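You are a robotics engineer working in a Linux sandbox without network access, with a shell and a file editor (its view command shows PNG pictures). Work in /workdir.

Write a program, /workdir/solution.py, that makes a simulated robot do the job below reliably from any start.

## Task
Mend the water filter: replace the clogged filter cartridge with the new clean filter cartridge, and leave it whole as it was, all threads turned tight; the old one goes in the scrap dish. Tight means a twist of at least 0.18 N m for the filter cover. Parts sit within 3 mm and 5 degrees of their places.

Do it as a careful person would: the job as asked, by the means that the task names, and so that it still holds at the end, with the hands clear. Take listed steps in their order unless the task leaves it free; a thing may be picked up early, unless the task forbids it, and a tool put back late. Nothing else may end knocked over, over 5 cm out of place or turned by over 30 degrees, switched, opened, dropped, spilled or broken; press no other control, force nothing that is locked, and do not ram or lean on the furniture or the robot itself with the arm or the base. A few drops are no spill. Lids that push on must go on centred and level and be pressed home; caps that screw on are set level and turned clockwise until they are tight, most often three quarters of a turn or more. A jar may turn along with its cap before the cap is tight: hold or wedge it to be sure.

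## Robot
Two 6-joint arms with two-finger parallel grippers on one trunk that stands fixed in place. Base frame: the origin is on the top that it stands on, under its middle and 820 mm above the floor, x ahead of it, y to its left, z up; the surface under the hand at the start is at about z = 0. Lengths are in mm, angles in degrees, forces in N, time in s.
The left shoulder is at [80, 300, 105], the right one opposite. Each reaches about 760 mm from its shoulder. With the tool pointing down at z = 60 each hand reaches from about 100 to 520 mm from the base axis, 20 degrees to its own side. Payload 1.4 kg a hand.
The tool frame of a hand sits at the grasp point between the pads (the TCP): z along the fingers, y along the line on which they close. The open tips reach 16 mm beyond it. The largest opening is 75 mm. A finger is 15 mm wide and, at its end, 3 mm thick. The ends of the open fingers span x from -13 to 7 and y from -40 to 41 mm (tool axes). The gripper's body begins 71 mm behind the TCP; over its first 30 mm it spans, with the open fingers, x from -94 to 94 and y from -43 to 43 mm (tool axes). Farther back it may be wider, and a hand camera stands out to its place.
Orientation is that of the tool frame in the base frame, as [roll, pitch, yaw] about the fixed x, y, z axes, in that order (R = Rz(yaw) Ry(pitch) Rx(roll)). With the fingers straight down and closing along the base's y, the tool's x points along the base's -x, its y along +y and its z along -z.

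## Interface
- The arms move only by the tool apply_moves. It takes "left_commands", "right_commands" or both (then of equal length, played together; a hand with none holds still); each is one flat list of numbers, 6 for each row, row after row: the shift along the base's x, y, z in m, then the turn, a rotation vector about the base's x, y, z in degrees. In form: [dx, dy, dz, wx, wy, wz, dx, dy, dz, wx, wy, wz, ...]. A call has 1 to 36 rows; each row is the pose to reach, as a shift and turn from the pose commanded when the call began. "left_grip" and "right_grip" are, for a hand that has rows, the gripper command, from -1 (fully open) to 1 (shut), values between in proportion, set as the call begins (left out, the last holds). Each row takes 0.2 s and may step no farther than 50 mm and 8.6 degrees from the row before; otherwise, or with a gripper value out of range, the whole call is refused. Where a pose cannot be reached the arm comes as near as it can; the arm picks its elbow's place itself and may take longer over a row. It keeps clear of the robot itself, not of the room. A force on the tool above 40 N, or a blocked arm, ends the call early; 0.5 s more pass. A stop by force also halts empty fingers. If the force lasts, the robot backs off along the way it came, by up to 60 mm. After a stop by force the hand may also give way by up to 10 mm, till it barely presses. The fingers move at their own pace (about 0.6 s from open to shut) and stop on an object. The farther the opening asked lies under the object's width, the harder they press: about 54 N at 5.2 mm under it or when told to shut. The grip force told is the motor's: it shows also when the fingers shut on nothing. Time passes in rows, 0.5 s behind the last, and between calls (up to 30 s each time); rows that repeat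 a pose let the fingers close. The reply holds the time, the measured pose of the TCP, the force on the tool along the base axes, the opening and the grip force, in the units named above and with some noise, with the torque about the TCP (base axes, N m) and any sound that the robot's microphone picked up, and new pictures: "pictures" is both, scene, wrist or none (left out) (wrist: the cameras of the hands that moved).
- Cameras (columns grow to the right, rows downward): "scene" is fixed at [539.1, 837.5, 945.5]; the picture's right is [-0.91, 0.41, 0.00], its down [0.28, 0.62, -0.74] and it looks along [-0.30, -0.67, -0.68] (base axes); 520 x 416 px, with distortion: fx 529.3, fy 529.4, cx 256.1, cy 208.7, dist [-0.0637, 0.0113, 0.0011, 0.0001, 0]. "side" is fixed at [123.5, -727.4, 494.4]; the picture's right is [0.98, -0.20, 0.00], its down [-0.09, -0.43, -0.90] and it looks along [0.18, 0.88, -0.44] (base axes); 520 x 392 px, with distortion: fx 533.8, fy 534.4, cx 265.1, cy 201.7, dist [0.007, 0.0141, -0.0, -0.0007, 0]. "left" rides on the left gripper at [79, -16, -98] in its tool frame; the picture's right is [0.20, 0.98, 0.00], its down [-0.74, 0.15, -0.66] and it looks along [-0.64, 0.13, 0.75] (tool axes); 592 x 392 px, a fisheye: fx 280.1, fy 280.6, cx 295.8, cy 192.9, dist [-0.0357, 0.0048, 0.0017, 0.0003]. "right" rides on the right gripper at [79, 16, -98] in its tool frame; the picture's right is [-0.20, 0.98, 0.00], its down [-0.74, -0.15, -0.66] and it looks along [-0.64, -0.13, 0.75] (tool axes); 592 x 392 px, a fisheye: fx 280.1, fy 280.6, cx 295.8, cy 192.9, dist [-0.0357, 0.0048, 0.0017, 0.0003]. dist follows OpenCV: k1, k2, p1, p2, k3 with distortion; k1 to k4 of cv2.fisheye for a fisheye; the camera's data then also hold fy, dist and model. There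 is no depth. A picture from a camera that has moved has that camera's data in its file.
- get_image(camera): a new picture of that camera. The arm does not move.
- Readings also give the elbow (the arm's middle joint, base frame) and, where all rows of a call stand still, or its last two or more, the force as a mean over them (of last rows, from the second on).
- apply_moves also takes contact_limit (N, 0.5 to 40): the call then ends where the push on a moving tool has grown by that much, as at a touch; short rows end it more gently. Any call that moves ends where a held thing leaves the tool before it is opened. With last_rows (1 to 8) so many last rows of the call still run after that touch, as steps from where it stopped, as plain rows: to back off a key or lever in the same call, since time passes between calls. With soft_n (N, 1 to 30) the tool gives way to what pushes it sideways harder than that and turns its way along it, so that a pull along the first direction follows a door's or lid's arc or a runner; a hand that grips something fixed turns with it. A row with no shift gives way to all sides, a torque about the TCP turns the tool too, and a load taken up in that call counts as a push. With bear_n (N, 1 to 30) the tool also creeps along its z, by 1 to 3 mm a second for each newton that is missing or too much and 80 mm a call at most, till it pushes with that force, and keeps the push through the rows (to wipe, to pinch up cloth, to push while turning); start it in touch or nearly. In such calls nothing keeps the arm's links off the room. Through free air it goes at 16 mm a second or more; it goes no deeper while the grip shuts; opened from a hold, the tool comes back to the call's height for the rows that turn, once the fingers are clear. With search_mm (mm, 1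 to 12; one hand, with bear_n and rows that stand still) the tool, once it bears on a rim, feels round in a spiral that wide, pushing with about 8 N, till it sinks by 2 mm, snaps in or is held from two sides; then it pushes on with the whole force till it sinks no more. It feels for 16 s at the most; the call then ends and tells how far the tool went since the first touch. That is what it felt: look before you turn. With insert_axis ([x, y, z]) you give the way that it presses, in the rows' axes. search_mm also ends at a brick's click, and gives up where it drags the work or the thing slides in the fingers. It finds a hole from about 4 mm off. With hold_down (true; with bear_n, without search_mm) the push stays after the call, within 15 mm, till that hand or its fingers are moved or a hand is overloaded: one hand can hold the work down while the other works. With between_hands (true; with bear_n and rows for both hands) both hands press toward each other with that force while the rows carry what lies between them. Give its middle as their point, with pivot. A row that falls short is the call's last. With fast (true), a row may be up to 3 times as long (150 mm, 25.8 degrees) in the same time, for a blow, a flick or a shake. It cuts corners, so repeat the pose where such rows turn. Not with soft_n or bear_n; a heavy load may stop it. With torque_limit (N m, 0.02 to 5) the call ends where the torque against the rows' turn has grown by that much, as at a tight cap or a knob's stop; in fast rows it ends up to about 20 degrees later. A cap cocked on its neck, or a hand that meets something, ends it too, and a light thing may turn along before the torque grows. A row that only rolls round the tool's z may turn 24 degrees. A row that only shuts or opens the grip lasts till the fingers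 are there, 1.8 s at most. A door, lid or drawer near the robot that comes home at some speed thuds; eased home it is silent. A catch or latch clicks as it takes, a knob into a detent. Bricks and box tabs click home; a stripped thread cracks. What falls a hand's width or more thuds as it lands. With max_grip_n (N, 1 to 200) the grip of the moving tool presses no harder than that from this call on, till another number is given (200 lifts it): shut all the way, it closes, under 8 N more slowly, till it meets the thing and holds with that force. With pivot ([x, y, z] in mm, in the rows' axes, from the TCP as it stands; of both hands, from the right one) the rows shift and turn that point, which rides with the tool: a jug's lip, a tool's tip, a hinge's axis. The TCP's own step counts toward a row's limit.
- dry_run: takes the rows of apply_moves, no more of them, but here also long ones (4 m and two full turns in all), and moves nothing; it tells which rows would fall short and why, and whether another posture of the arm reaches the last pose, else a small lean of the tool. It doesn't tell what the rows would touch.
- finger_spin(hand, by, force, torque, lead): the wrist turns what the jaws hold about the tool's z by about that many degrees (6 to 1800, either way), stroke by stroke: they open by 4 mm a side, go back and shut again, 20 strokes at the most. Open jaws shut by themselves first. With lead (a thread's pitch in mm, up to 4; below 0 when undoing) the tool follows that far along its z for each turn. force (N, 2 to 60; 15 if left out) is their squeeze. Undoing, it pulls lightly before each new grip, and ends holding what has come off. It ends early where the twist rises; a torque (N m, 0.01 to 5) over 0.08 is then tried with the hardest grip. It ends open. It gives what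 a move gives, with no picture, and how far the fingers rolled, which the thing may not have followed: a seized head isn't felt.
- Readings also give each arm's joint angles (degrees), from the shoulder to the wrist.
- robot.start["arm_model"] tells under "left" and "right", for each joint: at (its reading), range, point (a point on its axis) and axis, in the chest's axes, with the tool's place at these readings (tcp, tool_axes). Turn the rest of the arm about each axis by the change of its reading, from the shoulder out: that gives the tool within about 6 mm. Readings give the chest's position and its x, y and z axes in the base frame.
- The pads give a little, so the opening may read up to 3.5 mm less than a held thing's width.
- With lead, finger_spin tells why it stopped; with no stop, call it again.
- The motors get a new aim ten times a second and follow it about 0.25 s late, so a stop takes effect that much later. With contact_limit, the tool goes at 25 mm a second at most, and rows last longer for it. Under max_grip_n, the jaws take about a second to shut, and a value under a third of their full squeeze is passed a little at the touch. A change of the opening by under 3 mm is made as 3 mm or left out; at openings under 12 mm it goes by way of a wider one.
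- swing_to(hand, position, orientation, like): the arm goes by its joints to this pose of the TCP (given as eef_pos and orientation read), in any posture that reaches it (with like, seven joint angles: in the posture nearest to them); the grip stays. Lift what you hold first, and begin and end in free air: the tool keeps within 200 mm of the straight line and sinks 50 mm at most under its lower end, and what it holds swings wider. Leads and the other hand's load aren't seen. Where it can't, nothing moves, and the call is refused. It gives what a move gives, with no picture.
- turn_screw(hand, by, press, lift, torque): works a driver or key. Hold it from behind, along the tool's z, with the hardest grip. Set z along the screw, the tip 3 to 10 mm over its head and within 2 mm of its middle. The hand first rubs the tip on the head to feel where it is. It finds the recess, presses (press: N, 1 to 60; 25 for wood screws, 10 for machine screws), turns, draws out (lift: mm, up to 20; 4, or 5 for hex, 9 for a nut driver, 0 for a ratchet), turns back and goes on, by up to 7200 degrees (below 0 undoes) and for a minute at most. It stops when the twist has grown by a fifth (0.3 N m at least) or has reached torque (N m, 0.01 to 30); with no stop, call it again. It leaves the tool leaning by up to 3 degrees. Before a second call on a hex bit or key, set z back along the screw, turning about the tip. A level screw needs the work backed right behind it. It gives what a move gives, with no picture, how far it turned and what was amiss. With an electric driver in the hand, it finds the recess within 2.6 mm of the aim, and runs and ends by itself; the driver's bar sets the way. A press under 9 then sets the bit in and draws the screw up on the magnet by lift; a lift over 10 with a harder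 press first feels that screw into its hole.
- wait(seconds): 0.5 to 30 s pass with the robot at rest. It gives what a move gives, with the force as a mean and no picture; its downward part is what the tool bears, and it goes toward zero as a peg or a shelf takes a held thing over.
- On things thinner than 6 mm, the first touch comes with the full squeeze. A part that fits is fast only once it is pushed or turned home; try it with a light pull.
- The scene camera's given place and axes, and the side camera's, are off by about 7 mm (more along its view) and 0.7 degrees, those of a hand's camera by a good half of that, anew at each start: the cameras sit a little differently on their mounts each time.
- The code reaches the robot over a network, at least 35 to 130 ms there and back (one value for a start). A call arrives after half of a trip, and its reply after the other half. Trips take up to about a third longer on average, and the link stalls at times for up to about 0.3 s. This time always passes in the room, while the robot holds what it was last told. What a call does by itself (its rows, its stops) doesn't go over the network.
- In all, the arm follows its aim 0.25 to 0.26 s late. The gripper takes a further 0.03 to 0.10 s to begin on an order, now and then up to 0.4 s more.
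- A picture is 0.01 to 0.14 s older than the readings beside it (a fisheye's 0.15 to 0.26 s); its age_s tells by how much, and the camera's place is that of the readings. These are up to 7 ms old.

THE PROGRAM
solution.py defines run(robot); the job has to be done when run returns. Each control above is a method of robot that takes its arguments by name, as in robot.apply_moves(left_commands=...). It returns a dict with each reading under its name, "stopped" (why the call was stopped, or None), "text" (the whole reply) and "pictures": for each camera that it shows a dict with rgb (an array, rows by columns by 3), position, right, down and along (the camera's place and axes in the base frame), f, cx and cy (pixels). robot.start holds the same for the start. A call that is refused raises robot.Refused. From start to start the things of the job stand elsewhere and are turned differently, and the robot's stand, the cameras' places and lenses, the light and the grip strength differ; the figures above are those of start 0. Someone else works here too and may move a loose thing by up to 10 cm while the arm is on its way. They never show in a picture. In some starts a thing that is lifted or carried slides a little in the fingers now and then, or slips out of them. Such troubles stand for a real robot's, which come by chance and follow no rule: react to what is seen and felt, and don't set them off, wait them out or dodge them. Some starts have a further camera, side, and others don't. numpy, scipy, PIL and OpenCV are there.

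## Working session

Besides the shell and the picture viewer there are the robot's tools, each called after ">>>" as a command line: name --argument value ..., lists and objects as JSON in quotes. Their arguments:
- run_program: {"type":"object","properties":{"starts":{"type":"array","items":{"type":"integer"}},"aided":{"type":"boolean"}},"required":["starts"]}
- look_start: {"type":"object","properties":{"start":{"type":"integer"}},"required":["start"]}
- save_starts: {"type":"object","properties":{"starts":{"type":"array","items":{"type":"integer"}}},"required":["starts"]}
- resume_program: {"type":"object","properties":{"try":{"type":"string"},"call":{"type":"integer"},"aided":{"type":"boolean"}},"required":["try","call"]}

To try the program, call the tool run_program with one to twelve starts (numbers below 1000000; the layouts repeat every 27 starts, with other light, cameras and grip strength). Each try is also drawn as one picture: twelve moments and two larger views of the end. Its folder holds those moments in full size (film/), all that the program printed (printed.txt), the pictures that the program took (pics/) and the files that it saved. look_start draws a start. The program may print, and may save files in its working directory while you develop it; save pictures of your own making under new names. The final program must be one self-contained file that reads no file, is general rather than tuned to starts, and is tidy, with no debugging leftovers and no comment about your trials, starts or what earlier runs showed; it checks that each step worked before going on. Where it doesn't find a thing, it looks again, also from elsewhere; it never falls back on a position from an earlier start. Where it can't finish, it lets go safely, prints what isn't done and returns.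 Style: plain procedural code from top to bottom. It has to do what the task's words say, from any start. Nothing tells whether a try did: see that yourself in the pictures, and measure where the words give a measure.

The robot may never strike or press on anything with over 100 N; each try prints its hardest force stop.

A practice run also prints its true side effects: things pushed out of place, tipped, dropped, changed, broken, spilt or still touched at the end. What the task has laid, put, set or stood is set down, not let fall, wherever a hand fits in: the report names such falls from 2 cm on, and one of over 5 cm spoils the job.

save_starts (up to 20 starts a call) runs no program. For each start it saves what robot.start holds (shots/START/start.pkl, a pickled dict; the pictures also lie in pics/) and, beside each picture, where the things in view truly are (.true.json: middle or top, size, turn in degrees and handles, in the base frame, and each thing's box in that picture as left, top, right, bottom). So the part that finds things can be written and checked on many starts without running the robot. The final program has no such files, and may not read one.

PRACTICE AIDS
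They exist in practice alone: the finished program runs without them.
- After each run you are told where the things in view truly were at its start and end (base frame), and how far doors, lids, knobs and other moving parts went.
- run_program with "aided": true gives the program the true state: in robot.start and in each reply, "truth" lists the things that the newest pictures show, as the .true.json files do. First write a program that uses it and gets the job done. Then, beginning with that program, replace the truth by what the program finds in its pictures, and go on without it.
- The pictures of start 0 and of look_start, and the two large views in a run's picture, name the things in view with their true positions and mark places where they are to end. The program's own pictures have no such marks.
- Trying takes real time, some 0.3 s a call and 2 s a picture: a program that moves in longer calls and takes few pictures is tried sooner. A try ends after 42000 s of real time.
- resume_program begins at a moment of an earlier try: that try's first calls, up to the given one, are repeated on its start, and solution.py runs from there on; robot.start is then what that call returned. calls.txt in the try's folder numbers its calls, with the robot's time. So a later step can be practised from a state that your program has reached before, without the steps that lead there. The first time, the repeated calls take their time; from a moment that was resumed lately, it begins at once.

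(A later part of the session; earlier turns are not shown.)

```bash
cd /workdir && cat src/3_eye.py src/4_moves.py
```

```text
# ---------------------------------------------------------------- the hand's camera

def set_up_eye(robot):
    """Begin the estimate of 24 errors: the board's pose, the joints' zeros, the camera's mount and the joints' play."""
    picture = robot.start["pictures"]["right"]
    left, _, right = np.linalg.svd(np.array([picture["right"], picture["down"], picture["along"]]).T)
    camera = shift(*picture["position"])
    camera[:3, :3] = left @ right
    spread = [15, 15, 1, 0.2, 0.2, 3] + [1.5] * 6 + [3, 3, 3, 0.6, 0.6, 0.6] + [0.2] * 6
    EYE.clear()
    EYE.update(lens=picture, mount=inv(ARM["pose"]) @ camera, board=np.eye(4), errors=np.zeros(24),
               doubt=np.diag(np.square(spread, dtype=float)), mat=np.array([115.0, 138.0, 138.0]))


def tool_pose(joints, errors=None):
    errors = EYE["errors"] if errors is None else errors
    return inv(EYE["board"] @ twist(errors[:6])) @ forward(joints + errors[6:12] + errors[18:])


def camera_mount(errors=None):
    return EYE["mount"] @ twist((EYE["errors"] if errors is None else errors)[12:18])


def to_pixels(camera, points):
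    lens = EYE["lens"]
    x, y, z = np.moveaxis(carry_points(inv(camera), points), -1, 0)
    radius = np.hypot(x, y) + 1e-9
    angle = np.arctan2(radius, z)
    scale = angle * np.polyval(np.r_[lens["dist"][::-1], 1.0], angle ** 2) / radius
    return np.stack([lens["cx"] + lens["f"] * scale * x, lens["cy"] + lens["fy"] * scale * y], axis=-1)


def sample(image, pixels):
    if image.ndim == 3:
        return np.stack([sample(image[..., k], pixels) for k in range(3)], axis=-1)
    return map_coordinates(image, [pixels[..., 1], pixels[..., 0]], order=1, mode="constant")


def ramp(value, low, high):
    return np.clip((value - low) / (high - low), 0.0, 1.0)


def strokes(corners, step):
    """Points along a chain of straight lines, each paired with one a little farther on."""
    corners, points = np.array(corners, float), []
    for first, last in zip(corners, corners[1:]):
        count = max(1, int(norm(last - first) / step))
        on = first + ((np.arange(count) + 0.5) / count)[:, None] * (last - first)
        points.append([on, on + 0.1 * (last - first) / norm(last - first)])
    return np.concatenate(points, axis=1)


def circle(radius, z, count=60):
    angles = -np.arange(count) * 2 * np.pi / count - np.array([[0.0], [0.01]])
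    return np.stack([radius * np.cos(angles), radius * np.sin(angles), z + 0 * angles], axis=-1)


def finger_outlines(gap):
    """The two fingers' outlines in the tool frame, as the camera sees them."""
    return [np.array(corners) + [0, side * gap / 2, 0] for side, corners in zip((-1, 1), FINGERS)]


def colour_maps(view):
    """How much each pixel looks like each thing, with the mat as the measure of light and colour."""
    xs, ys = np.meshgrid(np.linspace(MAT[0] + 8, MAT[1] - 8, 24), np.linspace(MAT[2] + 8, MAT[3] - 8, 70))
    pixels = to_pixels(view["camera"], np.stack([xs, ys, MAT_Z + 0 * xs], axis=-1))
    seen = sample(view["raw"], pixels)[sample(view["open"], pixels) > 0.99] + 10
    tint = np.log(seen / EYE["mat"])
    seen = seen[(np.ptp(tint, axis=1) < 0.25) & (np.abs(tint[:, 1]) < 0.9)]
    if len(seen) > 40:
        EYE["mat"] = np.median(seen, axis=0)
    view["rgb"] = (view["raw"] + 10) / EYE["mat"]
    red, light, blue = np.moveaxis(np.log(view["rgb"]), -1, 0)
    red, blue = red - light, blue - light
    mat = ramp(np.hypot(red, blue), 0.24, 0.14) * ramp(light, -1.0, -0.7) * ramp(light, 0.45, 0.3)
    maps = dict(mat=mat, dark=ramp(light, -0.3, -0.55), black=ramp(light, -1.2, -1.7),
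                brown=ramp(light, -0.55, -0.85) * ramp(red, 0.3, 0.45) * ramp(red, 0.95, 0.8),
                wood=ramp(red - blue, 0.3, 0.5) * ramp(light, -0.6, -0.3),
                red=ramp(red, 0.8, 1.05) * ramp(blue, -0.6, -0.4),
                blue=ramp(blue - red, 0.3, 0.6),
                white=ramp(light + blue, -0.3, 0.2) * ramp(red - blue, 0.65, 0.45) * ramp(red, 0.03, 0.1),
                tan=ramp(red - blue, 0.3, 0.5) * ramp(red, 1.2, 0.95),
                yellow=ramp(-blue, 0.55, 0.8) * ramp(red, 0.45, 0.33) * ramp(light, -0.1, 0.15))
    maps.update({"not " + colour: 1 - share for colour, share in maps.items()})
    slope = np.hypot(*(norm(cv2.Sobel(view["rgb"], -1, *order), axis=2) for order in ((1, 0), (0, 1))))
    view.update(maps, contrast=cv2.GaussianBlur(np.sqrt(np.minimum(slope, 1.5)), (0, 0), 0.8) * view["clear"])


def take_view(robot):
    raw = robot.get_image(camera="right")["pictures"]["right"]["rgb"].astype(float)
    return make_view(raw)


def make_view(raw):
    rows, columns = np.indices(raw.shape[:2])
    clear = (np.hypot(columns - EYE["lens"]["cx"], rows - EYE["lens"]["cy"]) < 288) & (rows < 305)
    clear = np.pad(clear[3:-3, 3:-3], 3).astype(np.uint8)
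    for outline in finger_outlines(ARM["gap"]):
        corners = to_pixels(camera_mount(), strokes(outline, 3)[0]).round().astype(np.int32)
        cv2.fillPoly(clear, [corners], 0)
        cv2.polylines(clear, [corners], True, 0, 5)
    unhidden = clear.copy()
    if WORK.get("held"):
        part = PARTS[WORK["held"]]
        rims = np.vstack([circle(part["radius"] + 3, z)[0] for z in (-2, part["length"] + 4)])
        corners = to_pixels(camera_mount(), carry_points(WORK["in hand"], rims)).round().astype(np.int32)
        cv2.fillConvexPoly(unhidden, cv2.convexHull(corners), 0)
    view = dict(raw=raw, clear=clear.astype(float), open=unhidden.astype(float),
                camera=tool_pose(ARM["joints"]) @ camera_mount())
    colour_maps(view)
    return view


def find_edges(view, looks, outline, reach):
    """Seek across an outline for a step between looks, a list of pairs of maps for its inner and its outer side.

    Gives the edges, their normals, and which of them are good."""
    along = outline[1] - outline[0]
    normals = np.c_[along[:, 1], -along[:, 0]] / (norm(along, axis=1)[:, None] + 1e-12)
    steps = np.arange(-reach - 3, reach + 3.1, 0.5)
    line = outline[0][:, None] + steps[None, :, None] * normals[:, None]
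    slope = norm(gaussian_filter1d(sample(view["rgb"], line), 1.5, axis=1, order=1), axis=2)
    before, after = np.roll(slope, 1, axis=1), np.roll(slope, -1, axis=1)
    merit = sum(np.roll(sample(inner, line), 3, axis=1) * np.roll(sample(outer, line), -4, axis=1)
                for inner, outer in looks)
    merit *= (slope >= before) & (slope > after) & (np.abs(steps) <= reach)
    merit *= ramp(slope, 0.01, 0.08) * (1 - 0.4 * np.abs(steps) / reach)
    best = np.arange(len(line)), merit.argmax(axis=1)
    bend = np.minimum(before[best] - 2 * slope[best] + after[best], -1e-9)
    offsets = steps[best[1]] + 0.25 * np.clip((before[best] - after[best]) / bend, -1, 1)
    return outline[0] + offsets[:, None] * normals, normals, merit[best] > 0.12


def fit_outline(view, looks, draw, mean, doubt, reaches, noise=0.6):
    """Bring an outline onto the picture's edges. draw(values) gives its pixels; mean and doubt are the prior.

    Gives the values, their covariance, and which of the outline's points lie on an edge."""
    values, prior = np.array(mean, float), inv(doubt)
    for reach in reaches:
        edges, normals, good = find_edges(view, looks, draw(values), reach)
        for _ in range(3):
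            tries = values + np.vstack([np.zeros(len(values)), 0.01 * np.eye(len(values))])
            misses = np.array([((draw(each)[0] - edges) * normals).sum(axis=1) for each in tries])
            slopes = (misses[1:] - misses[0]) / 0.01
            weights = good / (1 + (misses[0] / (0.2 * reach)) ** 2) / max(noise, 0.15 * reach) ** 2
            information = prior + (slopes * weights) @ slopes.T
            values -= np.linalg.solve(information, slopes @ (weights * misses[0]) + prior @ (values - mean))
    return values, inv(information), good & (np.abs(misses[0]) < 1.0)


def top_view(camera, image, z, xs, ys):
    grid = np.meshgrid(xs, ys, [z], indexing="ij")
    return sample(image, to_pixels(camera, np.stack(grid, axis=-1)[:, :, 0]))


def fit_fingers(view):
    """Correct the camera's mount by where the fingers show. Tells whether both were seen well."""
    outlines = [strokes(outline, 1.0) for outline in finger_outlines(ARM["gap"])]
    outlines = [outline[:, outline[0, :, 2] > -22] for outline in outlines]
    points = np.concatenate(outlines, axis=1)
    errors, doubt, good = fit_outline(view, [(view["dark"], view["not dark"])],
                                      lambda errors: to_pixels(camera_mount(errors), points),
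                                      EYE["errors"], EYE["doubt"], (24, 16, 10, 5, 3, 2), noise=1.0)
    seen = min(part.mean() for part in np.split(good, [outlines[0].shape[1]])) > 0.6
    if seen:
        EYE.update(errors=errors, doubt=doubt)
    return seen


def board_outline(camera):
    """The borders of the mat: the board's rim, and the outline of the block as seen from the camera."""
    (x0, x1, y0, y1), (x, y, top) = MAT, BLOCK
    parts = [strokes([(x0, y0, MAT_Z), (x0, y1, MAT_Z), (x1, y1, MAT_Z), (x1, y0, MAT_Z), (x0, y0, MAT_Z)], 5)]
    corners = [(-x, -y), (x, -y), (x, y), (-x, y), (-x, -y)]
    facing = [camera[1, 3] < -y, camera[0, 3] > x, camera[1, 3] > y, camera[0, 3] < -x]
    for first, last, faces in zip(corners, corners[1:], facing):
        z = MAT_Z if faces else top
        parts.append(strokes([(*first, z), (*last, z)], 4))
    return np.concatenate(parts, axis=1)


def fit_board(view, reaches):
    """Correct the errors by where the mat's borders show. Tells whether enough of them was seen."""
    mean, doubt = EYE["errors"].copy(), EYE["doubt"].copy()
    mean[18:] = doubt[18:] = doubt[:, 18:] = 0
    doubt += np.diag(np.square([0.5, 0.5, 0.1, 0.03, 0.03, 0.1] + [0.02] * 6 + [0.0] * 6 + [0.2] * 6))
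    points = board_outline(view["camera"])
    points = points[:, sample(view["open"], to_pixels(view["camera"], points[0])) > 0.5]
    errors, doubt, good = fit_outline(
        view, [(view["mat"] * view["open"], view["wood"] * view["open"])],
        lambda errors: to_pixels(tool_pose(ARM["joints"], errors) @ camera_mount(errors), points),
        mean, doubt, reaches)
    view["share"] = good.sum(), len(good)
    if good.sum() < max(25, 0.3 * len(good)):
        return False
    EYE.update(errors=errors, doubt=doubt)
    view["camera"] = tool_pose(ARM["joints"]) @ camera_mount()
    return True


def find_board(view):
    """Search the table for the mat with its block. Tells whether it was found."""
    camera, step, best = forward(ARM["joints"]) @ camera_mount(), 4.0, (0.0, None)
    blueness = np.clip(np.log((view["raw"][..., 2] + 10) / (view["raw"][..., 0] + 10)) + 0.25, -0.25, 0.25)
    xs, ys = np.arange(MAT[0] - 20, MAT[1] + 20, step), np.arange(MAT[2] - 20, MAT[3] - 120, step)
    x, y = np.meshgrid(xs, ys, indexing="ij")
    pattern = np.where((x > MAT[0]) & (x < MAT[1]) & (y > MAT[2]), 1.0, -1.0)
    pattern[(np.abs(x) < BLOCK[0]) & (np.abs(y) < BLOCK[1])] = -1.0
    for yaw in range(-30, 31, 2):
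        table = top_view(turn(z=-yaw) @ camera, blueness * view["clear"], MAT_Z,
                         np.arange(-100, 700, step), np.arange(-600, 500, step))
        scores = cv2.matchTemplate(table.astype(np.float32), pattern.astype(np.float32), cv2.TM_CCOEFF_NORMED)
        row, column = np.unravel_index(scores.argmax(), scores.shape)
        if scores.max() > best[0]:
            best = scores.max(), turn(z=yaw) @ shift(row * step - 100 - xs[0], column * step - 600 - ys[0])
    view["score"] = best[0]
    if best[0] < 0.35:
        return False
    EYE["board"] = best[1]
    view["camera"] = tool_pose(ARM["joints"]) @ camera_mount()
    colour_maps(view)
    return fit_board(view, (16, 10, 6, 3, 2))


# ---------------------------------------------------------------- moves in the board's frame

def hand_pose(point, yaw, pitch):
    """The tool at a point, fingers down and leaning by pitch towards the direction yaw."""
    return shift(*point) @ turn(z=yaw) @ turn(y=180 - pitch)


def tool_now():
    return tool_pose(ARM["joints"])


def outward(point):
    """The direction from the arm's first joint to a point."""
    way = np.array(point[:2]) - carry_points(inv(EYE["board"]), ARM["points"][0])[:2]
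    return np.degrees(np.arctan2(way[1], way[0]))


def joints_for(pose, near=None):
    """The readings at which the tool truly has this pose, or None if it is out of reach."""
    errors = EYE["errors"]
    offsets = errors[6:12] + errors[18:]
    joints = inverse(EYE["board"] @ twist(errors[:6]) @ pose, (ARM["at"] if near is None else near) + offsets)
    if joints is None:
        return None
    joints -= offsets
    return joints if (joints > ARM["range"][:, 0] + 2.5).all() and (joints < ARM["range"][:, 1] - 2.5).all() else None


def within_reach(pose):
    """Whether the arm gets to a pose, and without coming too near to its own foot."""
    return norm(carry_points(EYE["board"], pose[:3, 3])[:2] - ARM["points"][0, :2]) > 170 and joints_for(pose) is not None


def leaning_reach(pose, near):
    """Like joints_for, but the tool leans outward as far as it must to get there."""
    place, yaw = shift(*pose[:3, 3]), outward(pose[:3, 3])
    for lean in range(26):
        joints = joints_for(place @ turn(z=yaw) @ turn(y=-lean) @ turn(z=-yaw) @ inv(place) @ pose, near)
        if joints is not None:
            return joints
    raise Trouble("a place is out of the arm's reach")


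def move(robot, pose, step=14.0, **options):
    """Go straight to a pose, about step mm a row. Tells whether the move ran to its end."""
    first, path = tool_now(), [ARM["joints"]]
    angle = norm(rotation_vector(inv(first) @ pose))
    for share in eased(int(max(4, norm(pose[:3, 3] - first[:3, 3]) / step, 3 * angle / step)) + 1):
        path.append(leaning_reach(blend(first, pose, share), path[-1]))
    return follow(robot, path[1:], **options)


def trim(robot, point, goal, across, up):
    """Bring a point of the tool to a goal, to within across and up, with the shoulder and two joints of the wrist.

    The joints stick and then jump, so one that is off draws back and comes again. The others stay put."""
    used, off = np.eye(6)[[1, 3, 4]], np.zeros(3, bool)
    for attempt in range(10):
        joints = ARM["joints"]
        now = carry_points(tool_pose(joints), point)
        slopes = np.array([carry_points(tool_pose(joints + each), point) - now for each in used])
        angles = np.linalg.solve(slopes.T, goal - now)
        ARM["lead"] = np.clip(ARM["lead"] + 0.3 * off * angles, -0.5, 0.5)
        off = np.abs(angles) * norm(slopes, axis=1) > np.array([up, across, across]) * (1 + 0.1 * attempt)
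        say("   trim", now - goal, off, ARM["lead"])
        if not off.any():
            break
        aim = joints + (off * (angles + ARM["lead"])) @ used
        follow(robot, aim - np.outer([1, 1, 1, 0.6, 0.25, 0], (off * [0.6, 1.0, 0.8]) @ used), free=False)


def shoulder_turn(joints, depth):
    """The change of the joints that lowers the tool by depth with the shoulder alone."""
    return np.eye(6)[1] * depth / -forward(joints, True)[1][2, 1]


def sink(robot, depth, **options):
    """Lower the tool with the shoulder alone, so that the other joints stay put."""
    path = ARM["joints"] + np.outer(eased(int(abs(depth) / 3) + 3), shoulder_turn(ARM["joints"], depth))
    follow(robot, path, free=False, **options)


def look(robot):
    """Take a picture and correct the hand's pose by it."""
    view = take_view(robot)
    view["placed"] = fit_board(view, (8, 4, 2)) or fit_board(view, (24, 14, 8, 4, 2))
    return view
```

```bash
cd /workdir && cat src/5_parts.py
```

```text
# ---------------------------------------------------------------- finding the parts

def out_of_housing(points):
    return (norm(points[:, :2], axis=1) > HOUSING_RADIUS - 3) | (points[:, 2] > HOUSING_TOP + 6)


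def part_outline(name, pose, camera):
    """The edges of a part that the camera can see, in the part's frame."""
    part, edges = PARTS[name], []
    *eye, eye_height = carry_points(inv(pose), camera[:3, 3])
    for radius, z, half in part["rims"]:
        points = circle(abs(radius), z, int(1.6 * abs(radius)) + 20)[::1 if radius * (eye_height - z) > 0 else -1]
        near = (points[0, :, :2] * (eye - points[0, :, :2])).sum(axis=1) > 0
        if eye_height < z:
            half = "near" if z else "both"
        edges.append(points if half == "both" else points[:, near == (half == "near")])
    for radius, low, high in part["walls"]:
        for side in (-1, 1) if norm(eye) > 1.2 * radius else ():
            angle = np.arctan2(eye[1], eye[0]) + side * np.arccos(radius / norm(eye))
            ends = [(radius * np.cos(angle), radius * np.sin(angle), z) for z in (low, high)]
            edges.append(strokes(ends[::-side], 3.5))
    if name == "cover":
        top = circle(part["neck"], part["height"], 6)[0]
        for first, last in zip(top, np.roll(top, -1, axis=0)):
            middle, down = (first + last)[:2] / 2, [0, 0, part["length"] - part["height"]]
            facing = middle @ (eye - middle) > 0.15 * norm(middle) * norm(eye - middle)
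            edges.append(strokes([first, last, last + down, first + down, first] if facing else [first, last], 2.5))
    edges = np.concatenate(edges, axis=1)
    return edges[:, out_of_housing(carry_points(pose, edges[0]))]


def colour_match(view, name, pose, steps):
    """How well the colours of a part's marks show, by the worst and the mean of them, for each shift of its pose."""
    eye, shares = carry_points(inv(pose), view["camera"][:3, 3]), []
    for colour, radius, z, on_wall in PARTS[name]["marks"]:
        points = circle(radius, z, 16)[0]
        normals = points * [1, 1, 0] / radius if on_wall else [0, 0, 1]
        points = carry_points(pose, points[(normals * (eye - points)).sum(axis=1) > 0.25 * norm(eye - points, axis=1)])
        if out_of_housing(points).any():
            pixels = to_pixels(view["camera"], points[out_of_housing(points)] + steps[:, None])
            clear = sample(view["clear"], pixels)
            shares.append(((sample(view[colour], pixels) * clear).sum(axis=1) + 0.1) / (clear.sum(axis=1) + 0.25))
    return (np.min(shares, axis=0) + np.mean(shares, axis=0)) / 2 if shares else np.zeros(len(steps))


def grid(x, y, z, step):
    """Shifts of up to so much either way."""
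    return np.mgrid[-x:x + 0.01:step, -y:y + 0.01:step, -z:z + 0.01:step].reshape(3, -1).T


def best_guess(view, name, poses, steps):
    """Of these poses, shifted by steps, the one at which a part's edges lie on the most contrast and its colours show."""
    best = (-1.0, poses[0])
    for pose in poses:
        points = carry_points(pose, part_outline(name, pose, view["camera"])[0])
        scores = sample(view["contrast"], to_pixels(view["camera"], points + steps[:, None])).sum(axis=1)
        scores = scores / (len(points) + 1) + 0.25 * colour_match(view, name, pose, steps)
        if scores.max() > best[0]:
            best = scores.max(), shift(*steps[scores.argmax()]) @ pose
    return best[1]


def fit_part(view, name, pose, spread, frame=None):
    """Fit a part that may be off by spread: three shifts and three turns in a frame.

    Gives its pose, and a merit that is above 0 if this is the part."""
    part, frame = PARTS[name], shift(*pose[:3, 3]) if frame is None else frame
    outline = part_outline(name, pose, view["camera"])

    def placed(values):
        return frame @ twist(values) @ inv(frame) @ pose

    def draw(values):
        return to_pixels(view["camera"], carry_points(placed(values), outline))

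    colour, clear = view[part["face"][0]], view["clear"]
    looks = [(0.4 * clear, clear), (0.6 * colour * clear, (1 - colour) * clear)]
    values, _, good = fit_outline(view, looks, draw, np.zeros(6), np.diag(np.square(spread) + 1e-6), (4, 3, 2))
    share = good.sum() / max((sample(clear, draw(values)[0]) > 0.5).sum(), 0.6 * len(good), 20)
    colours = colour_match(view, name, placed(values), np.zeros((1, 3)))[0]
    view["debug"] = share, colours
    return placed(values), min(share - part["sure"], 5 * (colours - 0.5))


def matches(view, colour, z, inside, outside, near, within):
    """Places on a level where a colour fills the pattern inside and not the one outside, the likeliest first."""
    half = len(inside) // 2
    steps = 2.0 * np.arange(-within // 2 - half, within // 2 + half + 1)
    table = top_view(view["camera"], (2 * view[colour] - 1) * view["open"], z, near[0] + steps, near[1] + steps)
    pattern = (inside / inside.sum() - outside / outside.sum()) / 2
    scores = cv2.matchTemplate(table.astype(np.float32), pattern.astype(np.float32), cv2.TM_CCORR)
    found = []
    while len(found) < 5 and scores.max() > 0.3:
        row, column = np.unravel_index(scores.argmax(), scores.shape)
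        found.append((near[0] + steps[row + half], near[1] + steps[column + half]))
        scores[max(row - 8, 0):row + 9, max(column - 8, 0):column + 9] = -1
    return found


def spot_dish(view):
    """Note the dish's place, if it shows."""
    half = int(DISH_HALF / 2) + 10
    square = 2 * np.abs(np.mgrid[-half:half + 1, -half:half + 1]).max(axis=0)
    found = matches(view, "yellow", DISH_TOP - 2, square < DISH_HALF, square > DISH_HALF + 4, MAT_MIDDLE, 340)
    if found:
        WORK["dish"] = np.array(found[0])


def ground(x, y):
    """The height of what a thing would stand on at a place."""
    if np.hypot(x, y) < HOUSING_RADIUS + 8:
        return HOUSING_TOP
    if abs(x) < BLOCK[0] and abs(y) < BLOCK[1]:
        return BLOCK[2]
    if "dish" in WORK and np.abs(WORK["dish"] - (x, y)).max() < DISH_HALF:
        return DISH_FLOOR
    return MAT_Z if MAT[0] - 6 < x < MAT[1] + 6 and MAT[2] - 6 < y < MAT[3] + 6 else 0.0


def spot_at(view, name, pose, rise=0.0):
    """Seek a part within some mm of a pose, and up to about rise off its height. Gives its pose and merit."""
    yaws = range(-30, 30, 6) if name == "cover" else (0,)
    guess = best_guess(view, name, [pose @ turn(z=yaw) for yaw in yaws], grid(8, 8, 0, 0.8))
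    return fit_part(view, name, guess, [2, 2, rise, 0.5, 0.5, 5 * (name == "cover")])


def spot_standing(view, name, levels, near=MAT_MIDDLE, within=360):
    """Seek a part that stands upright on one of these levels. Gives its pose and merit."""
    colour, inner, outer, height = PARTS[name]["face"]
    half = int(PARTS[name]["radius"] / 2) + 6
    radius = 2 * np.hypot(*np.mgrid[-half:half + 1, -half:half + 1])
    inside, outside = (radius >= inner) & (radius <= outer), np.abs(radius - PARTS[name]["radius"] - 6.5) < 3.5
    best = (None, 0.0)
    for level in levels:
        for x, y in matches(view, colour, level + height, inside, outside, near, within):
            if ground(x, y) == level:
                best = max(best, spot_at(view, name, shift(x, y, level)), key=merit_of)
    return best


def merit_of(found):
    return found[1]
```

```bash
cd /workdir && cat src/6_hands.py
```

```text
# ---------------------------------------------------------------- planning around the things on the board

def yaw_of(hand):
    return np.degrees(np.arctan2(-hand[0, 1], hand[1, 1]))


def held_pose():
    return tool_now() @ WORK["in hand"]


def standing():
    """All that stands on the board, as rows of x, y, radius and top."""
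    things = [(0, 0, HOUSING_RADIUS, HOUSING_TOP), *PEGS]
    things += [(x * (BLOCK[0] - 12), y * (BLOCK[1] - 12), 15, BLOCK[2]) for x in (-1, 0, 1) for y in (-1, 0, 1)]
    if "dish" in WORK:
        things.append((*WORK["dish"], 70, DISH_TOP))
    for name, pose in WORK["at"].items():
        part = PARTS[name]
        for radius, along in ((part["radius"], 0), (part["radius"], part["length"]), (part["neck"], part["height"])):
            x, y, z = carry_points(pose, (0, 0, along))
            if name != WORK["held"]:
                things.append((x, y, radius, z + radius * norm(pose[:2, 2])))
    return np.array(things, float)


def clear_height():
    return max(standing()[:, 3].max(), MAT_Z + PARTS["cover"]["height"]) + 15


def whereabouts(name):
    pose = WORK["at"][name]
    x, y, z = pose[:3, 3]
    if np.hypot(x, y) < 5 and abs(z - PARTS[name]["seat"]) < 3.5 and lean_of(pose) < 5:
        return "filter"
    if ground(x, y) == DISH_FLOOR:
        return "dish"
    return "mat" if ground(x, y) == MAT_Z and np.hypot(x, y) > PARTS[name]["radius"] + 60 else "astray"


def room_for(hand, gap):
    """How far the fingers and the gripper's body stay from everything but what is right under the tool."""
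    chains = finger_outlines(gap) + [[(-94, y, -71), (100, y, -71)] for y in (-43, -15, 15, 43)]
    for y in np.linspace(-gap / 2 - 20, gap / 2 + 20, 7):
        chains.append([(-5, np.clip(y, -gap / 2, gap / 2), TIP), (-94, y, -55)])
    points = carry_points(hand, np.vstack([strokes(chain, 5)[0] for chain in chains]))
    things = standing()
    things = things[norm(things[:, :2] - hand[:2, 3], axis=1) > 30]
    apart = norm(points[:, None, :2] - things[:, :2], axis=2) - things[:, 2]
    return np.maximum(apart, points[:, None, 2] - things[:, 3]).min()


def best_hand(hands, gap, rise):
    """The first of these poses that the arm reaches, also higher by rise, with room around it. Else the roomiest.

    Gives the pose and its room."""
    best = (None, -np.inf)
    for hand in hands:
        if within_reach(hand) and within_reach(shift(z=rise) @ hand):
            best = max(best, (hand, room_for(hand, gap)), key=merit_of)
            if best[1] > ROOM:
                break
    return best


def opening(name):
    return min(2 * PARTS[name]["radius"] + 14, FULL_GAP)


def hover(name):
    """The shift that takes the open fingers off a part."""
    return shift(z=max(PARTS[name]["height"] - PARTS[name]["tips"] + 8, 22))


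def grasp_pose(name, pose, yaw, pitch):
    part, lean = PARTS[name], np.radians(pitch)
    height = part["tips"] + part["depth"] / 2 * np.cos(lean) + 7 * np.sin(lean)
    return hand_pose(pose[:3, 3] + [0, 0, height], yaw, pitch) @ shift(z=part["depth"] / 2 - TIP)


def plan_grasp(name):
    pose = WORK["at"][name]
    yaws = outward(pose[:3, 3]) + YAW_CHOICES
    hands = (grasp_pose(name, pose, yaw, pitch) for pitch in range(PARTS[name]["pitch"], 55, 6) for yaw in yaws)
    grasp, _ = best_hand(hands, opening(name), 25)
    if grasp is None:
        raise Trouble(f"the {name} is out of reach")
    return grasp


def best_release(place, rise):
    """The hand's pose that stands the held part upright at a place, and its room."""
    turns = outward(place) + YAW_CHOICES - yaw_of(inv(WORK["in hand"]))
    return best_hand((shift(*place) @ turn(z=by) @ inv(WORK["in hand"]) for by in turns), opening(WORK["held"]), rise)


def plan_release(place):
    for rise in (15, 0):
        hand, _ = best_release(place, rise)
        if hand is not None:
            return hand
    raise Trouble(f"the {WORK['held']} cannot be brought to its place")


def spot_on_mat():
    """A place on the mat for the held part: clear of everything, within reach, and near its usual one."""
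    part, things = PARTS[WORK["held"]], standing()
    edge = part["radius"] + 12
    spots = np.mgrid[MAT[0] + edge:MAT[1] - edge:10, MAT[2] + edge:MAT[3] - edge:10].reshape(2, -1).T
    apart = norm(spots[:, None] - things[:, :2], axis=2) - things[:, 2] - part["radius"]
    lack = np.maximum(15 + 0.4 * (things[:, 3] - MAT_Z) - apart, 0).max(axis=1)
    order = np.argsort(0.3 * norm(spots - part["aside"], axis=1) + lack)
    for room in (ROOM, ROOM / 2, 0):
        for spot in spots[order][apart[order].min(axis=1) > room]:
            if best_release((*spot, MAT_Z), 25)[1] > room:
                return np.r_[spot, MAT_Z]
    raise Trouble(f"there is no room for the {WORK['held']}")


def spot_in_dish():
    """The place for the held part that is nearest to the dish's middle and within reach."""
    steps = grid(24, 24, 0, 6)
    for step in steps[np.argsort(norm(steps, axis=1))]:
        place = np.r_[WORK["dish"], DISH_FLOOR] + step
        if best_release(place, 25)[1] > 0:
            return place
    raise Trouble("the dish is out of reach")


def travel(robot, pose):
    """Take the empty hand to a pose by way of a height that clears everything on the board."""
    here, height = tool_now(), clear_height() + TIP
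    if norm((here - pose)[:2, 3]) > 15 or abs(wrap(yaw_of(here) - yaw_of(pose))) > 20:
        for end in (here, pose):
            if end[2, 3] < height - 3:
                move(robot, shift(z=height - end[2, 3]) @ end)
    move(robot, pose)


def look_from(robot, x, y):
    travel(robot, hand_pose((x, y, 170), outward((x, y)), 12))
    return look(robot)


# ---------------------------------------------------------------- keeping track of the parts

def review(view):
    """Note where the dish and the loose parts stand now, as far as they show."""
    spot_dish(view)
    for name in PARTS:
        known = WORK["at"].get(name)
        if name != WORK["held"] and (known is None or known[2, 3] < BLOCK[2]):
            pose, merit = spot_standing(view, name, (MAT_Z,))
            if merit > 0.1 and (known is None or norm((pose - known)[:2, 3]) > 10):
                say("NOTE review", name, pose[:3, 3], merit)
                WORK["at"][name] = pose


def spot(view, name):
    """Seek a part on the filter, where it was last, and wherever else it may stand. Gives its pose or None."""
    guesses = [(shift(z=PARTS[name]["seat"]), 2.0)]
    if name in WORK["at"] and WORK["at"][name][2, 3] < BLOCK[2]:
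        guesses.insert(0, (WORK["at"][name], 0.0))
    for guess, rise in guesses:
        pose, merit = spot_at(view, name, guess, rise)
        if merit > 0:
            return pose
    return spot_standing(view, name, (MAT_Z, DISH_FLOOR, BLOCK[2], 0.0))[0]


def find_part(robot, name):
    """Look for a part from where the hand is, then from higher up and from other places."""
    pose = spot(look(robot), name)
    for x, y in (tool_now()[:2, 3], *STATIONS):
        if pose is None:
            say("NOTE seeking", name, x, y)
            pose = spot(look_from(robot, x, y), name)
    if pose is None:
        raise Trouble(f"the {name} is not to be found")
    WORK["at"][name] = pose


def fit_in_hand(view, pose, spread):
    """Fit the held part, with the spread along the hand's level axes. The rubber gasket is squashed by the grip."""
    name, hand = WORK["held"], tool_now()
    width = min(1.0, (ARM["gap"] + 0.9) / 2 / PARTS[name]["radius"]) if name == "gasket" else 1.0
    squash = hand @ np.diag([1, width, 1, 1]) @ inv(hand)
    pose, merit = fit_part(view, name, squash @ pose, spread, shift(*hand[:3, 3]) @ turn(z=yaw_of(hand)))
    pose = inv(squash) @ pose
    return shift(*pose[:3, 3]) @ turn(*rotation_vector(pose)), merit


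def note_grip(robot, name):
    """See where a part that has just been gripped sits between the fingers."""
    seat = inv(tool_now()) @ WORK["at"][name]
    WORK.update({"held": name, "in hand": shift(y=-seat[1, 3]) @ seat})
    view = look(robot)
    pose, merit = fit_in_hand(view, held_pose(), [1.5, 0.7, 0, 0, 0, 3 * (name == "cover")])
    say("gripped", name, ARM["gap"], (inv(tool_now()) @ pose)[:3, 3], round(merit, 2))
    if merit > 0:
        WORK["in hand"] = inv(tool_now()) @ pose
    WORK["as gripped"] = WORK["in hand"]


def check_hold(robot):
    """See where the held part sits between the fingers, since it may have slid or swung. Gives the view."""
    view = look(robot)
    hand, depth = tool_now(), PARTS[WORK["held"]]["depth"]
    swung = [hand @ turn(y=by) @ WORK["as gripped"] for by in range(-12, 13, 3)]
    steps = carry_points(turn(z=yaw_of(hand)) @ shift(z=-0.15 * depth), grid(min(6, depth), 0, depth / 2, 0.8))
    pose, merit = fit_in_hand(view, hand @ WORK["as gripped"], [1, 0.3, min(1.5, 0.2 * depth), 0, 1, 0])
    slid = fit_in_hand(view, best_guess(view, WORK["held"], swung, steps), [1.5, 0.3, 2, 0, 2, 0])
    say("hold", WORK["held"], (inv(hand) @ pose)[:3, 3], round(merit, 2), (inv(hand) @ slid[0])[:3, 3], round(slid[1], 2), round(lean_of(inv(pose) @ slid[0]), 1))
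    if slid[1] > max(merit + 0.15, 0):
        say("NOTE slid", WORK["held"], (slid[0] - held_pose())[:3, 3], round(lean_of(inv(held_pose()) @ slid[0]), 1), round(merit, 2), round(slid[1], 2))
        pose, merit = slid
        WORK["as gripped"] = inv(hand) @ pose
    if merit > 0:
        WORK["in hand"] = inv(hand) @ pose
    return view


# ---------------------------------------------------------------- handling the parts

def pick_up(robot, name):
    part = PARTS[name]
    for _ in range(6):
        travel(robot, hover(name) @ plan_grasp(name))
        set_gap(robot, opening(name))
        expected = WORK["at"][name]
        find_part(robot, name)
        if norm((WORK["at"][name] - expected)[:3, 3]) > 12:
            continue
        grasp = plan_grasp(name)
        if norm((tool_now() - grasp)[:2, 3]) > 2.5 or abs(wrap(yaw_of(tool_now()) - yaw_of(grasp))) > 10:
            travel(robot, hover(name) @ grasp)
        move(robot, shift(z=1.5) @ grasp, step=6)
        if norm((tool_now() - grasp)[:3, 3]) < 9:
            trim(robot, (0, 0, TIP), carry_points(grasp, (0, 0, TIP)), 1.3, 0.15 * part["depth"])
            set_gap(robot, 0, part["force"])
            if -6 < ARM["gap"] - 2 * part["radius"] < 3:
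                note_grip(robot, name)
                return
        say("NOTE no grip", name, ARM["gap"], (tool_now() - grasp)[:3, 3])
        set_gap(robot, opening(name))
        move(robot, hover(name) @ grasp)
    raise Trouble(f"the {name} could not be gripped")


def lift(robot):
    """Raise the held part straight up till it clears everything."""
    for _ in range(3):
        if held_pose()[2, 3] < clear_height() - 6:
            move(robot, shift(z=clear_height() - held_pose()[2, 3]) @ tool_now())
            review(check_hold(robot))


def carry_over(robot, place):
    move(robot, shift(z=clear_height() - place[2]) @ plan_release(place))
    review(check_hold(robot))


def let_go(robot):
    name = WORK["held"]
    say("release", held_pose()[:3, 3], ARM["reply"]["right_contact_force"])
    WORK["held"] = None
    set_gap(robot, opening(name))
    if tool_now()[2, 3] < clear_height() + TIP:
        move(robot, hover(name) @ tool_now(), step=8)


def lower_onto(robot, level):
    """Let the held part down till it rests at a level. Tells whether it got there."""
    for _ in range(3):
        sink(robot, held_pose()[2, 3] - level + 4)
        if abs(held_pose()[2, 3] - level) > 1.5:
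            say("NOTE rests off", held_pose()[:3, 3], level)
            check_hold(robot)
        if held_pose()[2, 3] < level + 1.5:
            return True
    return False


def stand_down(robot, choose_spot):
    """Stand the held part at the spot that choose_spot gives, once a look from above it has not changed the choice."""
    place = choose_spot()
    for _ in range(3):
        carry_over(robot, place)
        before, place = place, choose_spot()
        if norm(place - before) < 10:
            break
    move(robot, shift(z=25) @ plan_release(place))
    check_hold(robot)
    move(robot, shift(z=4) @ plan_release(place), step=5)
    lower_onto(robot, place[2])
    WORK["at"][WORK["held"]] = shift(*held_pose()[:2, 3], place[2])


def line_up(robot, place):
    """Hold the part so, a little above a place, that the shoulder alone will bring it there."""
    for attempt in range(6):
        joints = joints_for(plan_release(place))
        above = tool_pose(joints - shoulder_turn(joints, 7))
        goal = carry_points(above, WORK["in hand"][:3, 3])
        miss = held_pose()[:3, 3] - goal
        say("miss", miss, lean_of(inv(above) @ tool_now()))
        if norm(miss) > 8 or lean_of(inv(above) @ tool_now()) > 2:
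            move(robot, above, step=8)
        elif attempt and norm(miss[:2]) < 0.9 and abs(miss[2]) < 3:
            return
        else:
            trim(robot, WORK["in hand"][:3, 3], goal, 0.45, 2.0)
        check_hold(robot)


def set_into_filter(robot):
    """Line the held part up on the filter's axis and let it down to its seat. Tells whether it got there."""
    name = WORK["held"]
    seat, entry = PARTS[name]["seat"], PARTS[name]["entry"]
    axis = WORK["at"]["new cartridge"][:2, 3] if entry > HOUSING_TOP else np.zeros(2)
    carry_over(robot, (*axis, entry))
    for offset in ((0, 0), (0, 0), (1.2, 0), (-1.2, 0), (0, 1.2), (0, -1.2)):
        line_up(robot, (*axis + offset, entry - 2))
        sink(robot, min(held_pose()[2, 3] - seat + 4, 18))
        say("sunk to", held_pose()[:3, 3], ARM["reply"]["right_contact_force"])
        check_hold(robot)
        if held_pose()[2, 3] < entry - 3:
            if held_pose()[2, 3] > seat + 10:
                move(robot, shift(z=3) @ plan_release((*axis + offset, seat)), step=4, free=False)
            if held_pose()[2, 3] < seat + 1 or lower_onto(robot, seat):
                WORK["at"][name] = shift(*axis, seat)
                return True
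        say("NOTE not in", name, held_pose()[:3, 3])
        move(robot, shift(z=entry + 6 - held_pose()[2, 3]) @ tool_now(), step=4, free=False)
    return False


def transfer(robot, name, goal):
    """Take a part to the mat, the dish or the filter, and take it up again till it is seen to be there."""
    for _ in range(5):
        try:
            pick_up(robot, name)
            lift(robot)
            if goal != "filter" or not set_into_filter(robot):
                lift(robot)
                stand_down(robot, spot_in_dish if goal == "dish" else spot_on_mat)
            let_go(robot)
        except Slipped:
            say("SLIPPED", name, held_pose()[:3, 3], ARM["gap"])
            print(f"The {name} slipped out of the fingers.")
            let_go(robot)
        find_part(robot, name)
        say("MOVED", name, whereabouts(name), WORK["at"][name][:3, 3])
        if whereabouts(name) == goal:
            return
    raise Trouble(f"the {name} could not be brought to the {goal}")
```

```bash
cd /workdir && cat src/7_job.py dev.py build.sh sm.sh lg.sh t13.py t16.py t12.py
```

```text
# ---------------------------------------------------------------- the steps of the job

def park_left_arm(robot):
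    robot.apply_moves(left_commands=np.outer(eased(12), [-0.09, 0.1, 0.09, 0, -22, 0]).ravel().tolist())


def survey(robot):
    """Find the board, the dish and the new cartridge, and learn the errors of arm and camera from several views."""
    move(robot, shift(z=40) @ tool_now())
    for point, yaw in (((220, -210, 190), 20), ((200, -60, 200), 40), ((250, -300, 200), 60)):
        move(robot, hand_pose(point, yaw, 12))
        if find_board(take_view(robot)):
            break
    else:
        raise Trouble("the filter's board is not to be found")
    for point, yaw in (((-50, -60, 175), 10), ((-50, -30, 175), 80), ((-30, -10, 170), 45)):
        move(robot, hand_pose(point, yaw, 12))
        view = look(robot)
        fit_fingers(view)
        review(view)
    say('calibrated', EYE['errors'][6:18])
    for x, y in STATIONS:
        if "dish" not in WORK:
            review(look_from(robot, x, y))
    if "dish" not in WORK:
        raise Trouble("the scrap dish is not to be found")
    if "new cartridge" not in WORK["at"]:
        find_part(robot, "new cartridge")


def cover_grasp(swing):
    """The hand's pose on the cover on the housing, turned by swing from its easiest direction."""
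    return grasp_pose("cover", WORK["at"]["cover"], outward((0, 0)) + swing, PARTS["cover"]["pitch"])


def cover_height(robot):
    """Measure how high the cover sits on its thread. Gives None if it does not show well."""
    view, cover = look(robot), WORK["at"]["cover"]
    guess = best_guess(view, "cover", [cover @ turn(z=yaw) for yaw in range(-30, 30, 5)], grid(4, 4, 0, 0.7))
    pose, merit = fit_part(view, "cover", guess, [1.5, 1.5, 3, 1, 1, 4])
    say("cover", pose[:3, 3], rotation_vector(pose), round(merit, 2))
    if merit <= 0:
        return None
    WORK["at"]["cover"] = shift(z=np.clip(pose[2, 3], SHUT_Z, PARTS["cover"]["seat"]))
    return pose[2, 3]


def reach_round_cover(robot, swing):
    """Bring the open fingers round the cover to where a stroke begins. Gives the cover's height as measured."""
    set_gap(robot, FULL_GAP)
    if tool_now()[2, 3] > cover_grasp(swing)[2, 3] + 20:
        move(robot, hover("cover") @ cover_grasp(swing))
        look(robot)
    move(robot, cover_grasp(swing), step=22)
    return cover_height(robot)


def turn_cover(robot, by, **options):
    """Grip the cover and turn it by up to so many degrees, following the thread. Tells whether it went all the way."""
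    grasp, height = cover_grasp(-by / 2), WORK["at"]["cover"][2, 3]
    set_gap(robot, 0)
    first = yaw_of(tool_now())
    rise = np.clip(height + THREAD_PITCH * by / 360, SHUT_Z, PARTS["cover"]["seat"]) - height - 2 * (by < 0)
    done = move(robot, shift(z=rise) @ turn(z=by) @ grasp, step=16, free=False, **options)
    turned = wrap(yaw_of(tool_now()) - first)
    say('stroke gap', ARM['gap'], 'turned', round(turned,1), ARM['reply']['right_torque'], ARM['reply']['right_contact_force'], tool_now()[:3,3])
    WORK["at"]["cover"] = shift(z=np.clip(height + THREAD_PITCH * turned / 360, SHUT_Z, PARTS["cover"]["seat"]))
    return done


def unscrew(robot):
    """Undo the cover till it stands at the thread's top and has stopped rising."""
    heights = []
    for _ in range(16):
        height = reach_round_cover(robot, -STROKE / 2)
        if height is not None:
            heights.append(height)
        if len(heights) > 2 and heights[-1] > PARTS["cover"]["seat"] - 1.5 and heights[-1] - heights[-3] < 1.5:
            move(robot, hover("cover") @ tool_now())
            return
        turn_cover(robot, STROKE)
    raise Trouble("the cover does not come loose")


def tighten(robot):
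    """Turn the gripped cover on in small steps. Tells whether its twist rose well above the one asked for."""
    grasp, joints = tool_now(), ARM["joints"]
    for angle in range(3, 25, 3):
        joints = leaning_reach(turn(z=-angle) @ grasp, joints)
        send(robot, [joints] * 2)
        pause(robot)
        say("twist", angle, ARM["reply"]["right_torque"])
        if ARM["reply"]["right_torque"][2] > TIGHT_TWIST:
            return True
    return False


def screw_on(robot):
    """Turn the cover down its thread. Tells whether it ended tight and shut."""
    stops = 0
    for _ in range(14):
        reach_round_cover(robot, STROKE / 2)
        if turn_cover(robot, -STROKE, torque_limit=0.25):
            continue
        if WORK["at"]["cover"][2, 3] < SHUT_Z + 3 and tighten(robot):
            set_gap(robot, FULL_GAP)
            cover_height(robot)
            say("TIGHT", WORK["at"]["cover"][:3, 3])
            if WORK["at"]["cover"][2, 3] < SHUT_Z + 2:
                return True
        say("NOTE early stop", WORK["at"]["cover"][:3, 3])
        stops += 1
        if stops > 3:
            break
    return False


def shut_filter(robot):
    for _ in range(2):
        transfer(robot, "cover", "filter")
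        if screw_on(robot):
            return
        unscrew(robot)
    raise Trouble("the cover does not screw down")


def withdraw(robot):
    """Stand down whatever is still held, and take the hand up and away from the work."""
    try:
        if WORK["held"]:
            lift(robot)
            stand_down(robot, spot_on_mat)
    except (Trouble, Slipped, robot.Refused):
        print(f"The {WORK['held']} could not be stood on a free place.")
    WORK["held"] = None
    try:
        set_gap(robot, FULL_GAP)
        move(robot, shift(z=max(clear_height() + TIP + 10 - tool_now()[2, 3], 0)) @ tool_now(), step=8)
        move(robot, hand_pose(carry_points(inv(EYE["board"]), (250, -280, 200)), 10, 15))
    except (Trouble, robot.Refused):
        print("The hand could not be drawn all the way back.")


def run(robot):
    set_up_arm(robot)
    set_up_eye(robot)
    inside = {name: shift(z=PARTS[name]["seat"]) for name in ("old cartridge", "strainer", "gasket")}
    WORK.clear()
    WORK.update({"held": None, "in hand": np.eye(4), "at": dict(inside, cover=shift(z=SHUT_Z))})
    moves = [("cover", "mat"), ("gasket", "mat"), ("strainer", "mat"), ("old cartridge", "dish"),
             ("new cartridge", "filter"), ("strainer", "filter"), ("gasket", "filter")]
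    try:
        park_left_arm(robot)
        survey(robot)
        unscrew(robot)
        while moves:
            transfer(robot, *moves[0])
            moves.pop(0)
        shut_filter(robot)
        print("Done: the new cartridge is in, the cover is tight, and the old cartridge is in the dish.")
    except (Trouble, robot.Refused) as trouble:
        undone = [f"{name} to the {goal}" for name, goal in moves] + ["cover screwed on tight"]
        print(f"Stopped: {trouble}. Not done: {', '.join(undone)}.")
    withdraw(robot)
import pickle, copy, sys
np.set_printoptions(precision=2,suppress=True,linewidth=170)
_take=take_view; _N=[0]; LOG=open('log.txt','w')
def say(*a):
    print(f"[{ARM['reply']['t']:.0f} c{_C[0]}]",*a,file=LOG); LOG.flush()
_C=[0]
def take_view(robot):
    g=robot.get_image(camera="right"); raw=g["pictures"]["right"]["rgb"]
    st=dict(png=cv2.imencode('.png',raw)[1],ARM={k:v for k,v in ARM.items() if k!='reply'},EYE={k:(v if k!='lens' else {a:b for a,b in v.items() if a!='rgb'}) for k,v in EYE.items()},truth=g.get('truth'),WORK=globals().get('WORK'),call=_C[0])
    pickle.dump(st,open(f'w{_N[0]:03d}.pkl','wb'))
    t=[x for x in (g.get('truth') or []) if any(w in x['name'] for w in ('filter c','gasket','strainer','housing','scrap dish'))]
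    B=inv(EYE['board']@twist(EYE['errors'][:6]))
    say('view',_N[0],'by',sys._getframe(3).f_code.co_name,'tool',tool_pose(ARM['joints'])[:3,3].round(1),'gap',ARM['gap'],*[f"{x['name'].replace('filter ','').replace(' cartridge','').replace('water ','')}:{[int(c) for c in x['centre']]}t{x.get('tilt')}" for x in t])
    _N[0]+=1
    return make_view(raw.astype(float))
class Spy:
    def __init__(s,r): s.r=r; s.start=r.start; s.Refused=r.Refused
    def __getattr__(s,n):
        f=getattr(s.r,n)
        def g(**k):
            _C[0]+=1; r=f(**k)
            for l in r['text'].split('\n'):
                if n!='get_image' and l.strip() and not l.startswith(('left_','right_','chest','t:','truth','picture','right joints allow')): say('TXT',n,l[:250])
            if r.get('stopped'): say('STOPPED',r['stopped'])
            return r
        return g
def _brief(x):
    if isinstance(x,np.ndarray) and x.shape==(4,4): return f"{x[:3,3].round(1)}r{rotation_vector(x).round(0)}"
    if isinstance(x,tuple): return '('+' '.join(_brief(y) for y in x)+')'
    if isinstance(x,(float,np.floating)): return f'{x:.2f}'
    if isinstance(x,(dict,Spy)): return ''
    return str(x)
def _wrap(n,extra=None):
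    f=globals().get(n)
    if f is None: return
    def g(*a,**k):
        r=f(*a,**k); say(n,*[_brief(x) for x in a if isinstance(x,str)],'->',_brief(r),*(extra(r) if extra else ())); return r
    globals()[n]=g
_wrap('spot'); _wrap('fit_fingers'); _wrap('spot_on_mat'); _wrap('spot_in_dish',lambda r:('dish',WORK['dish']))
_look=look
def look(robot):
    v=_look(robot)
    if not v['placed'] or v['share'][0]<50: say('BOARD',v['placed'],v['share'])
    return v
_run=run
def run(robot): _run(Spy(robot))
_follow=follow
def follow(robot,path,free=True,**o):
    q0=ARM['joints'].copy(); r=_follow(robot,path,free,**o); e=ARM['joints']-path[-1]
    say('  follow',len(path),'free' if free else 'PRESS','d',(path[-1]-q0).round(0),'e',e,'mm',(forward(ARM['joints'])-forward(path[-1]))[:3,3].round(1),'lag',ARM['lag']); return r
def restore(robot,f):
    d=pickle.load(open(f,'rb')); ARM.update(d['ARM']); EYE.update(d['EYE']); WORK.update(d['WORK']); ARM['reply']={'t':0}; take_readings(robot.wait(seconds=0.5))
#!/bin/bash
# build.sh [extra files...]: concatenates the parts
cd /workdir; cat src/[0-9]_*.py "$@" > solution.py; python3 -m py_compile solution.py
#!/bin/bash
# sm.sh run-number: one summary per start
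for d in $(ls -d runs/$1_start* | sort -t t -k3 -n); do echo "== $d $(tail -1 $d/calls.txt | cut -d' ' -f1-3)"; grep -E "SLIPPED|TIGHT|TXT|BOARD False|NOTE" $d/log.txt | grep -v "left joints allow\|torque grew\|^\[1[0-9] c.*review new" | cut -c1-${2:-170}; grep -v "^$\|^Done" $d/printed.txt | tail -3 | cut -c1-200; done
#!/bin/bash
# lg.sh dir [from-pattern]: log without view lines
grep -v "\] view \|  follow" $1/log.txt | cut -c1-${2:-200}
from off import *
L=[]
for a in sys.argv[1:]:
    f,n,*z=a.split(':'); v=seen(f'runs/{f}.pkl'); n=n.replace('_',' ')
    if z: p,m=spot_at(v,n,shift(*[float(x) for x in z[0].split(',')]),2*(float(z[0].split(',')[2])>25))
    else: p,m=fit_in_hand(v,tool_now()@WORK['as gripped'],[1,.3,1.5,0,1,0])
    sh=[]
    for mk in PARTS[n]['marks']:
        px=to_pixels(v['camera'],carry_points(p,circle(mk[1],mk[2],16)[0])); c=np.log(sample(v['rgb'],px)+1e-6); sh.append((mk[0],np.r_[np.median(c[:,0]-c[:,1]),np.median(c[:,1]),np.median(c[:,2]-c[:,1]),sample(v[mk[0]],px).mean(),sample(v['clear'],px).mean()]))
    print(f,p[:3,3],round(m,2),np.array(v['debug']),EYE['mat'],v['placed'],sh)
    im=canvas(v,1); dots(im,to_pixels(v['camera'],carry_points(p,part_outline(n,p,v['camera'])[0])),(0,255,0),1); L.append(im)
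sheet(L,2)
from off import *
L=[]
for f in sys.argv[1:]:
    v=load(f'runs/{f}.pkl')
    if np.allclose(EYE['board'],np.eye(4)): ok=find_board(v)
    else: ok=fit_board(v,(8,4,2))
    print(f,ok,v.get('score'),v.get('share'),EYE['mat'],EYE['board'][:2,3],rotation_vector(EYE['board']))
    im=canvas(v,1); dots(im,to_pixels(v['camera'],board_outline(v['camera'])[0]),(255,0,255),1); L.append(im)
    L.append((np.dstack([v['wood'],v['open']*0.2,v['mat']])*255).astype(np.uint8))
sheet(L,2)
from off import *
L=[]
for f in sys.argv[1:]:
    v=seen(f'runs/{f}.pkl'); n=WORK['held']; hand=tool_now(); depth=PARTS[n]['depth']
    swung = [hand @ turn(y=by) @ WORK["as gripped"] for by in range(-12, 13, 3)]
    steps = carry_points(turn(z=yaw_of(hand)) @ shift(z=-0.15 * depth), grid(min(6, depth), 0, depth / 2, 0.8))
    a=fit_in_hand(v, hand@WORK['as gripped'], [1, 0.3, 1.5, 0, 1, 0]); da=v['debug']; b=fit_in_hand(v, best_guess(v, n, swung, steps), [1.5, 0.3, 2, 0, 2, 0])
    print(f,n,ARM['gap'],[ (x['yaw'],x['tilt']) for x in v['truth'] if TN.get(x['name'])==n],np.array([lean_of(a[0]),lean_of(b[0]),*da,*v['debug']]))
    sc,h=(4,42) if n=='gasket' else (1.5,112)
    L+=[crop(v,n,a[0],sc,h,f),crop(v,n,b[0],sc,h,'wide')]
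sheet(L,4)
```

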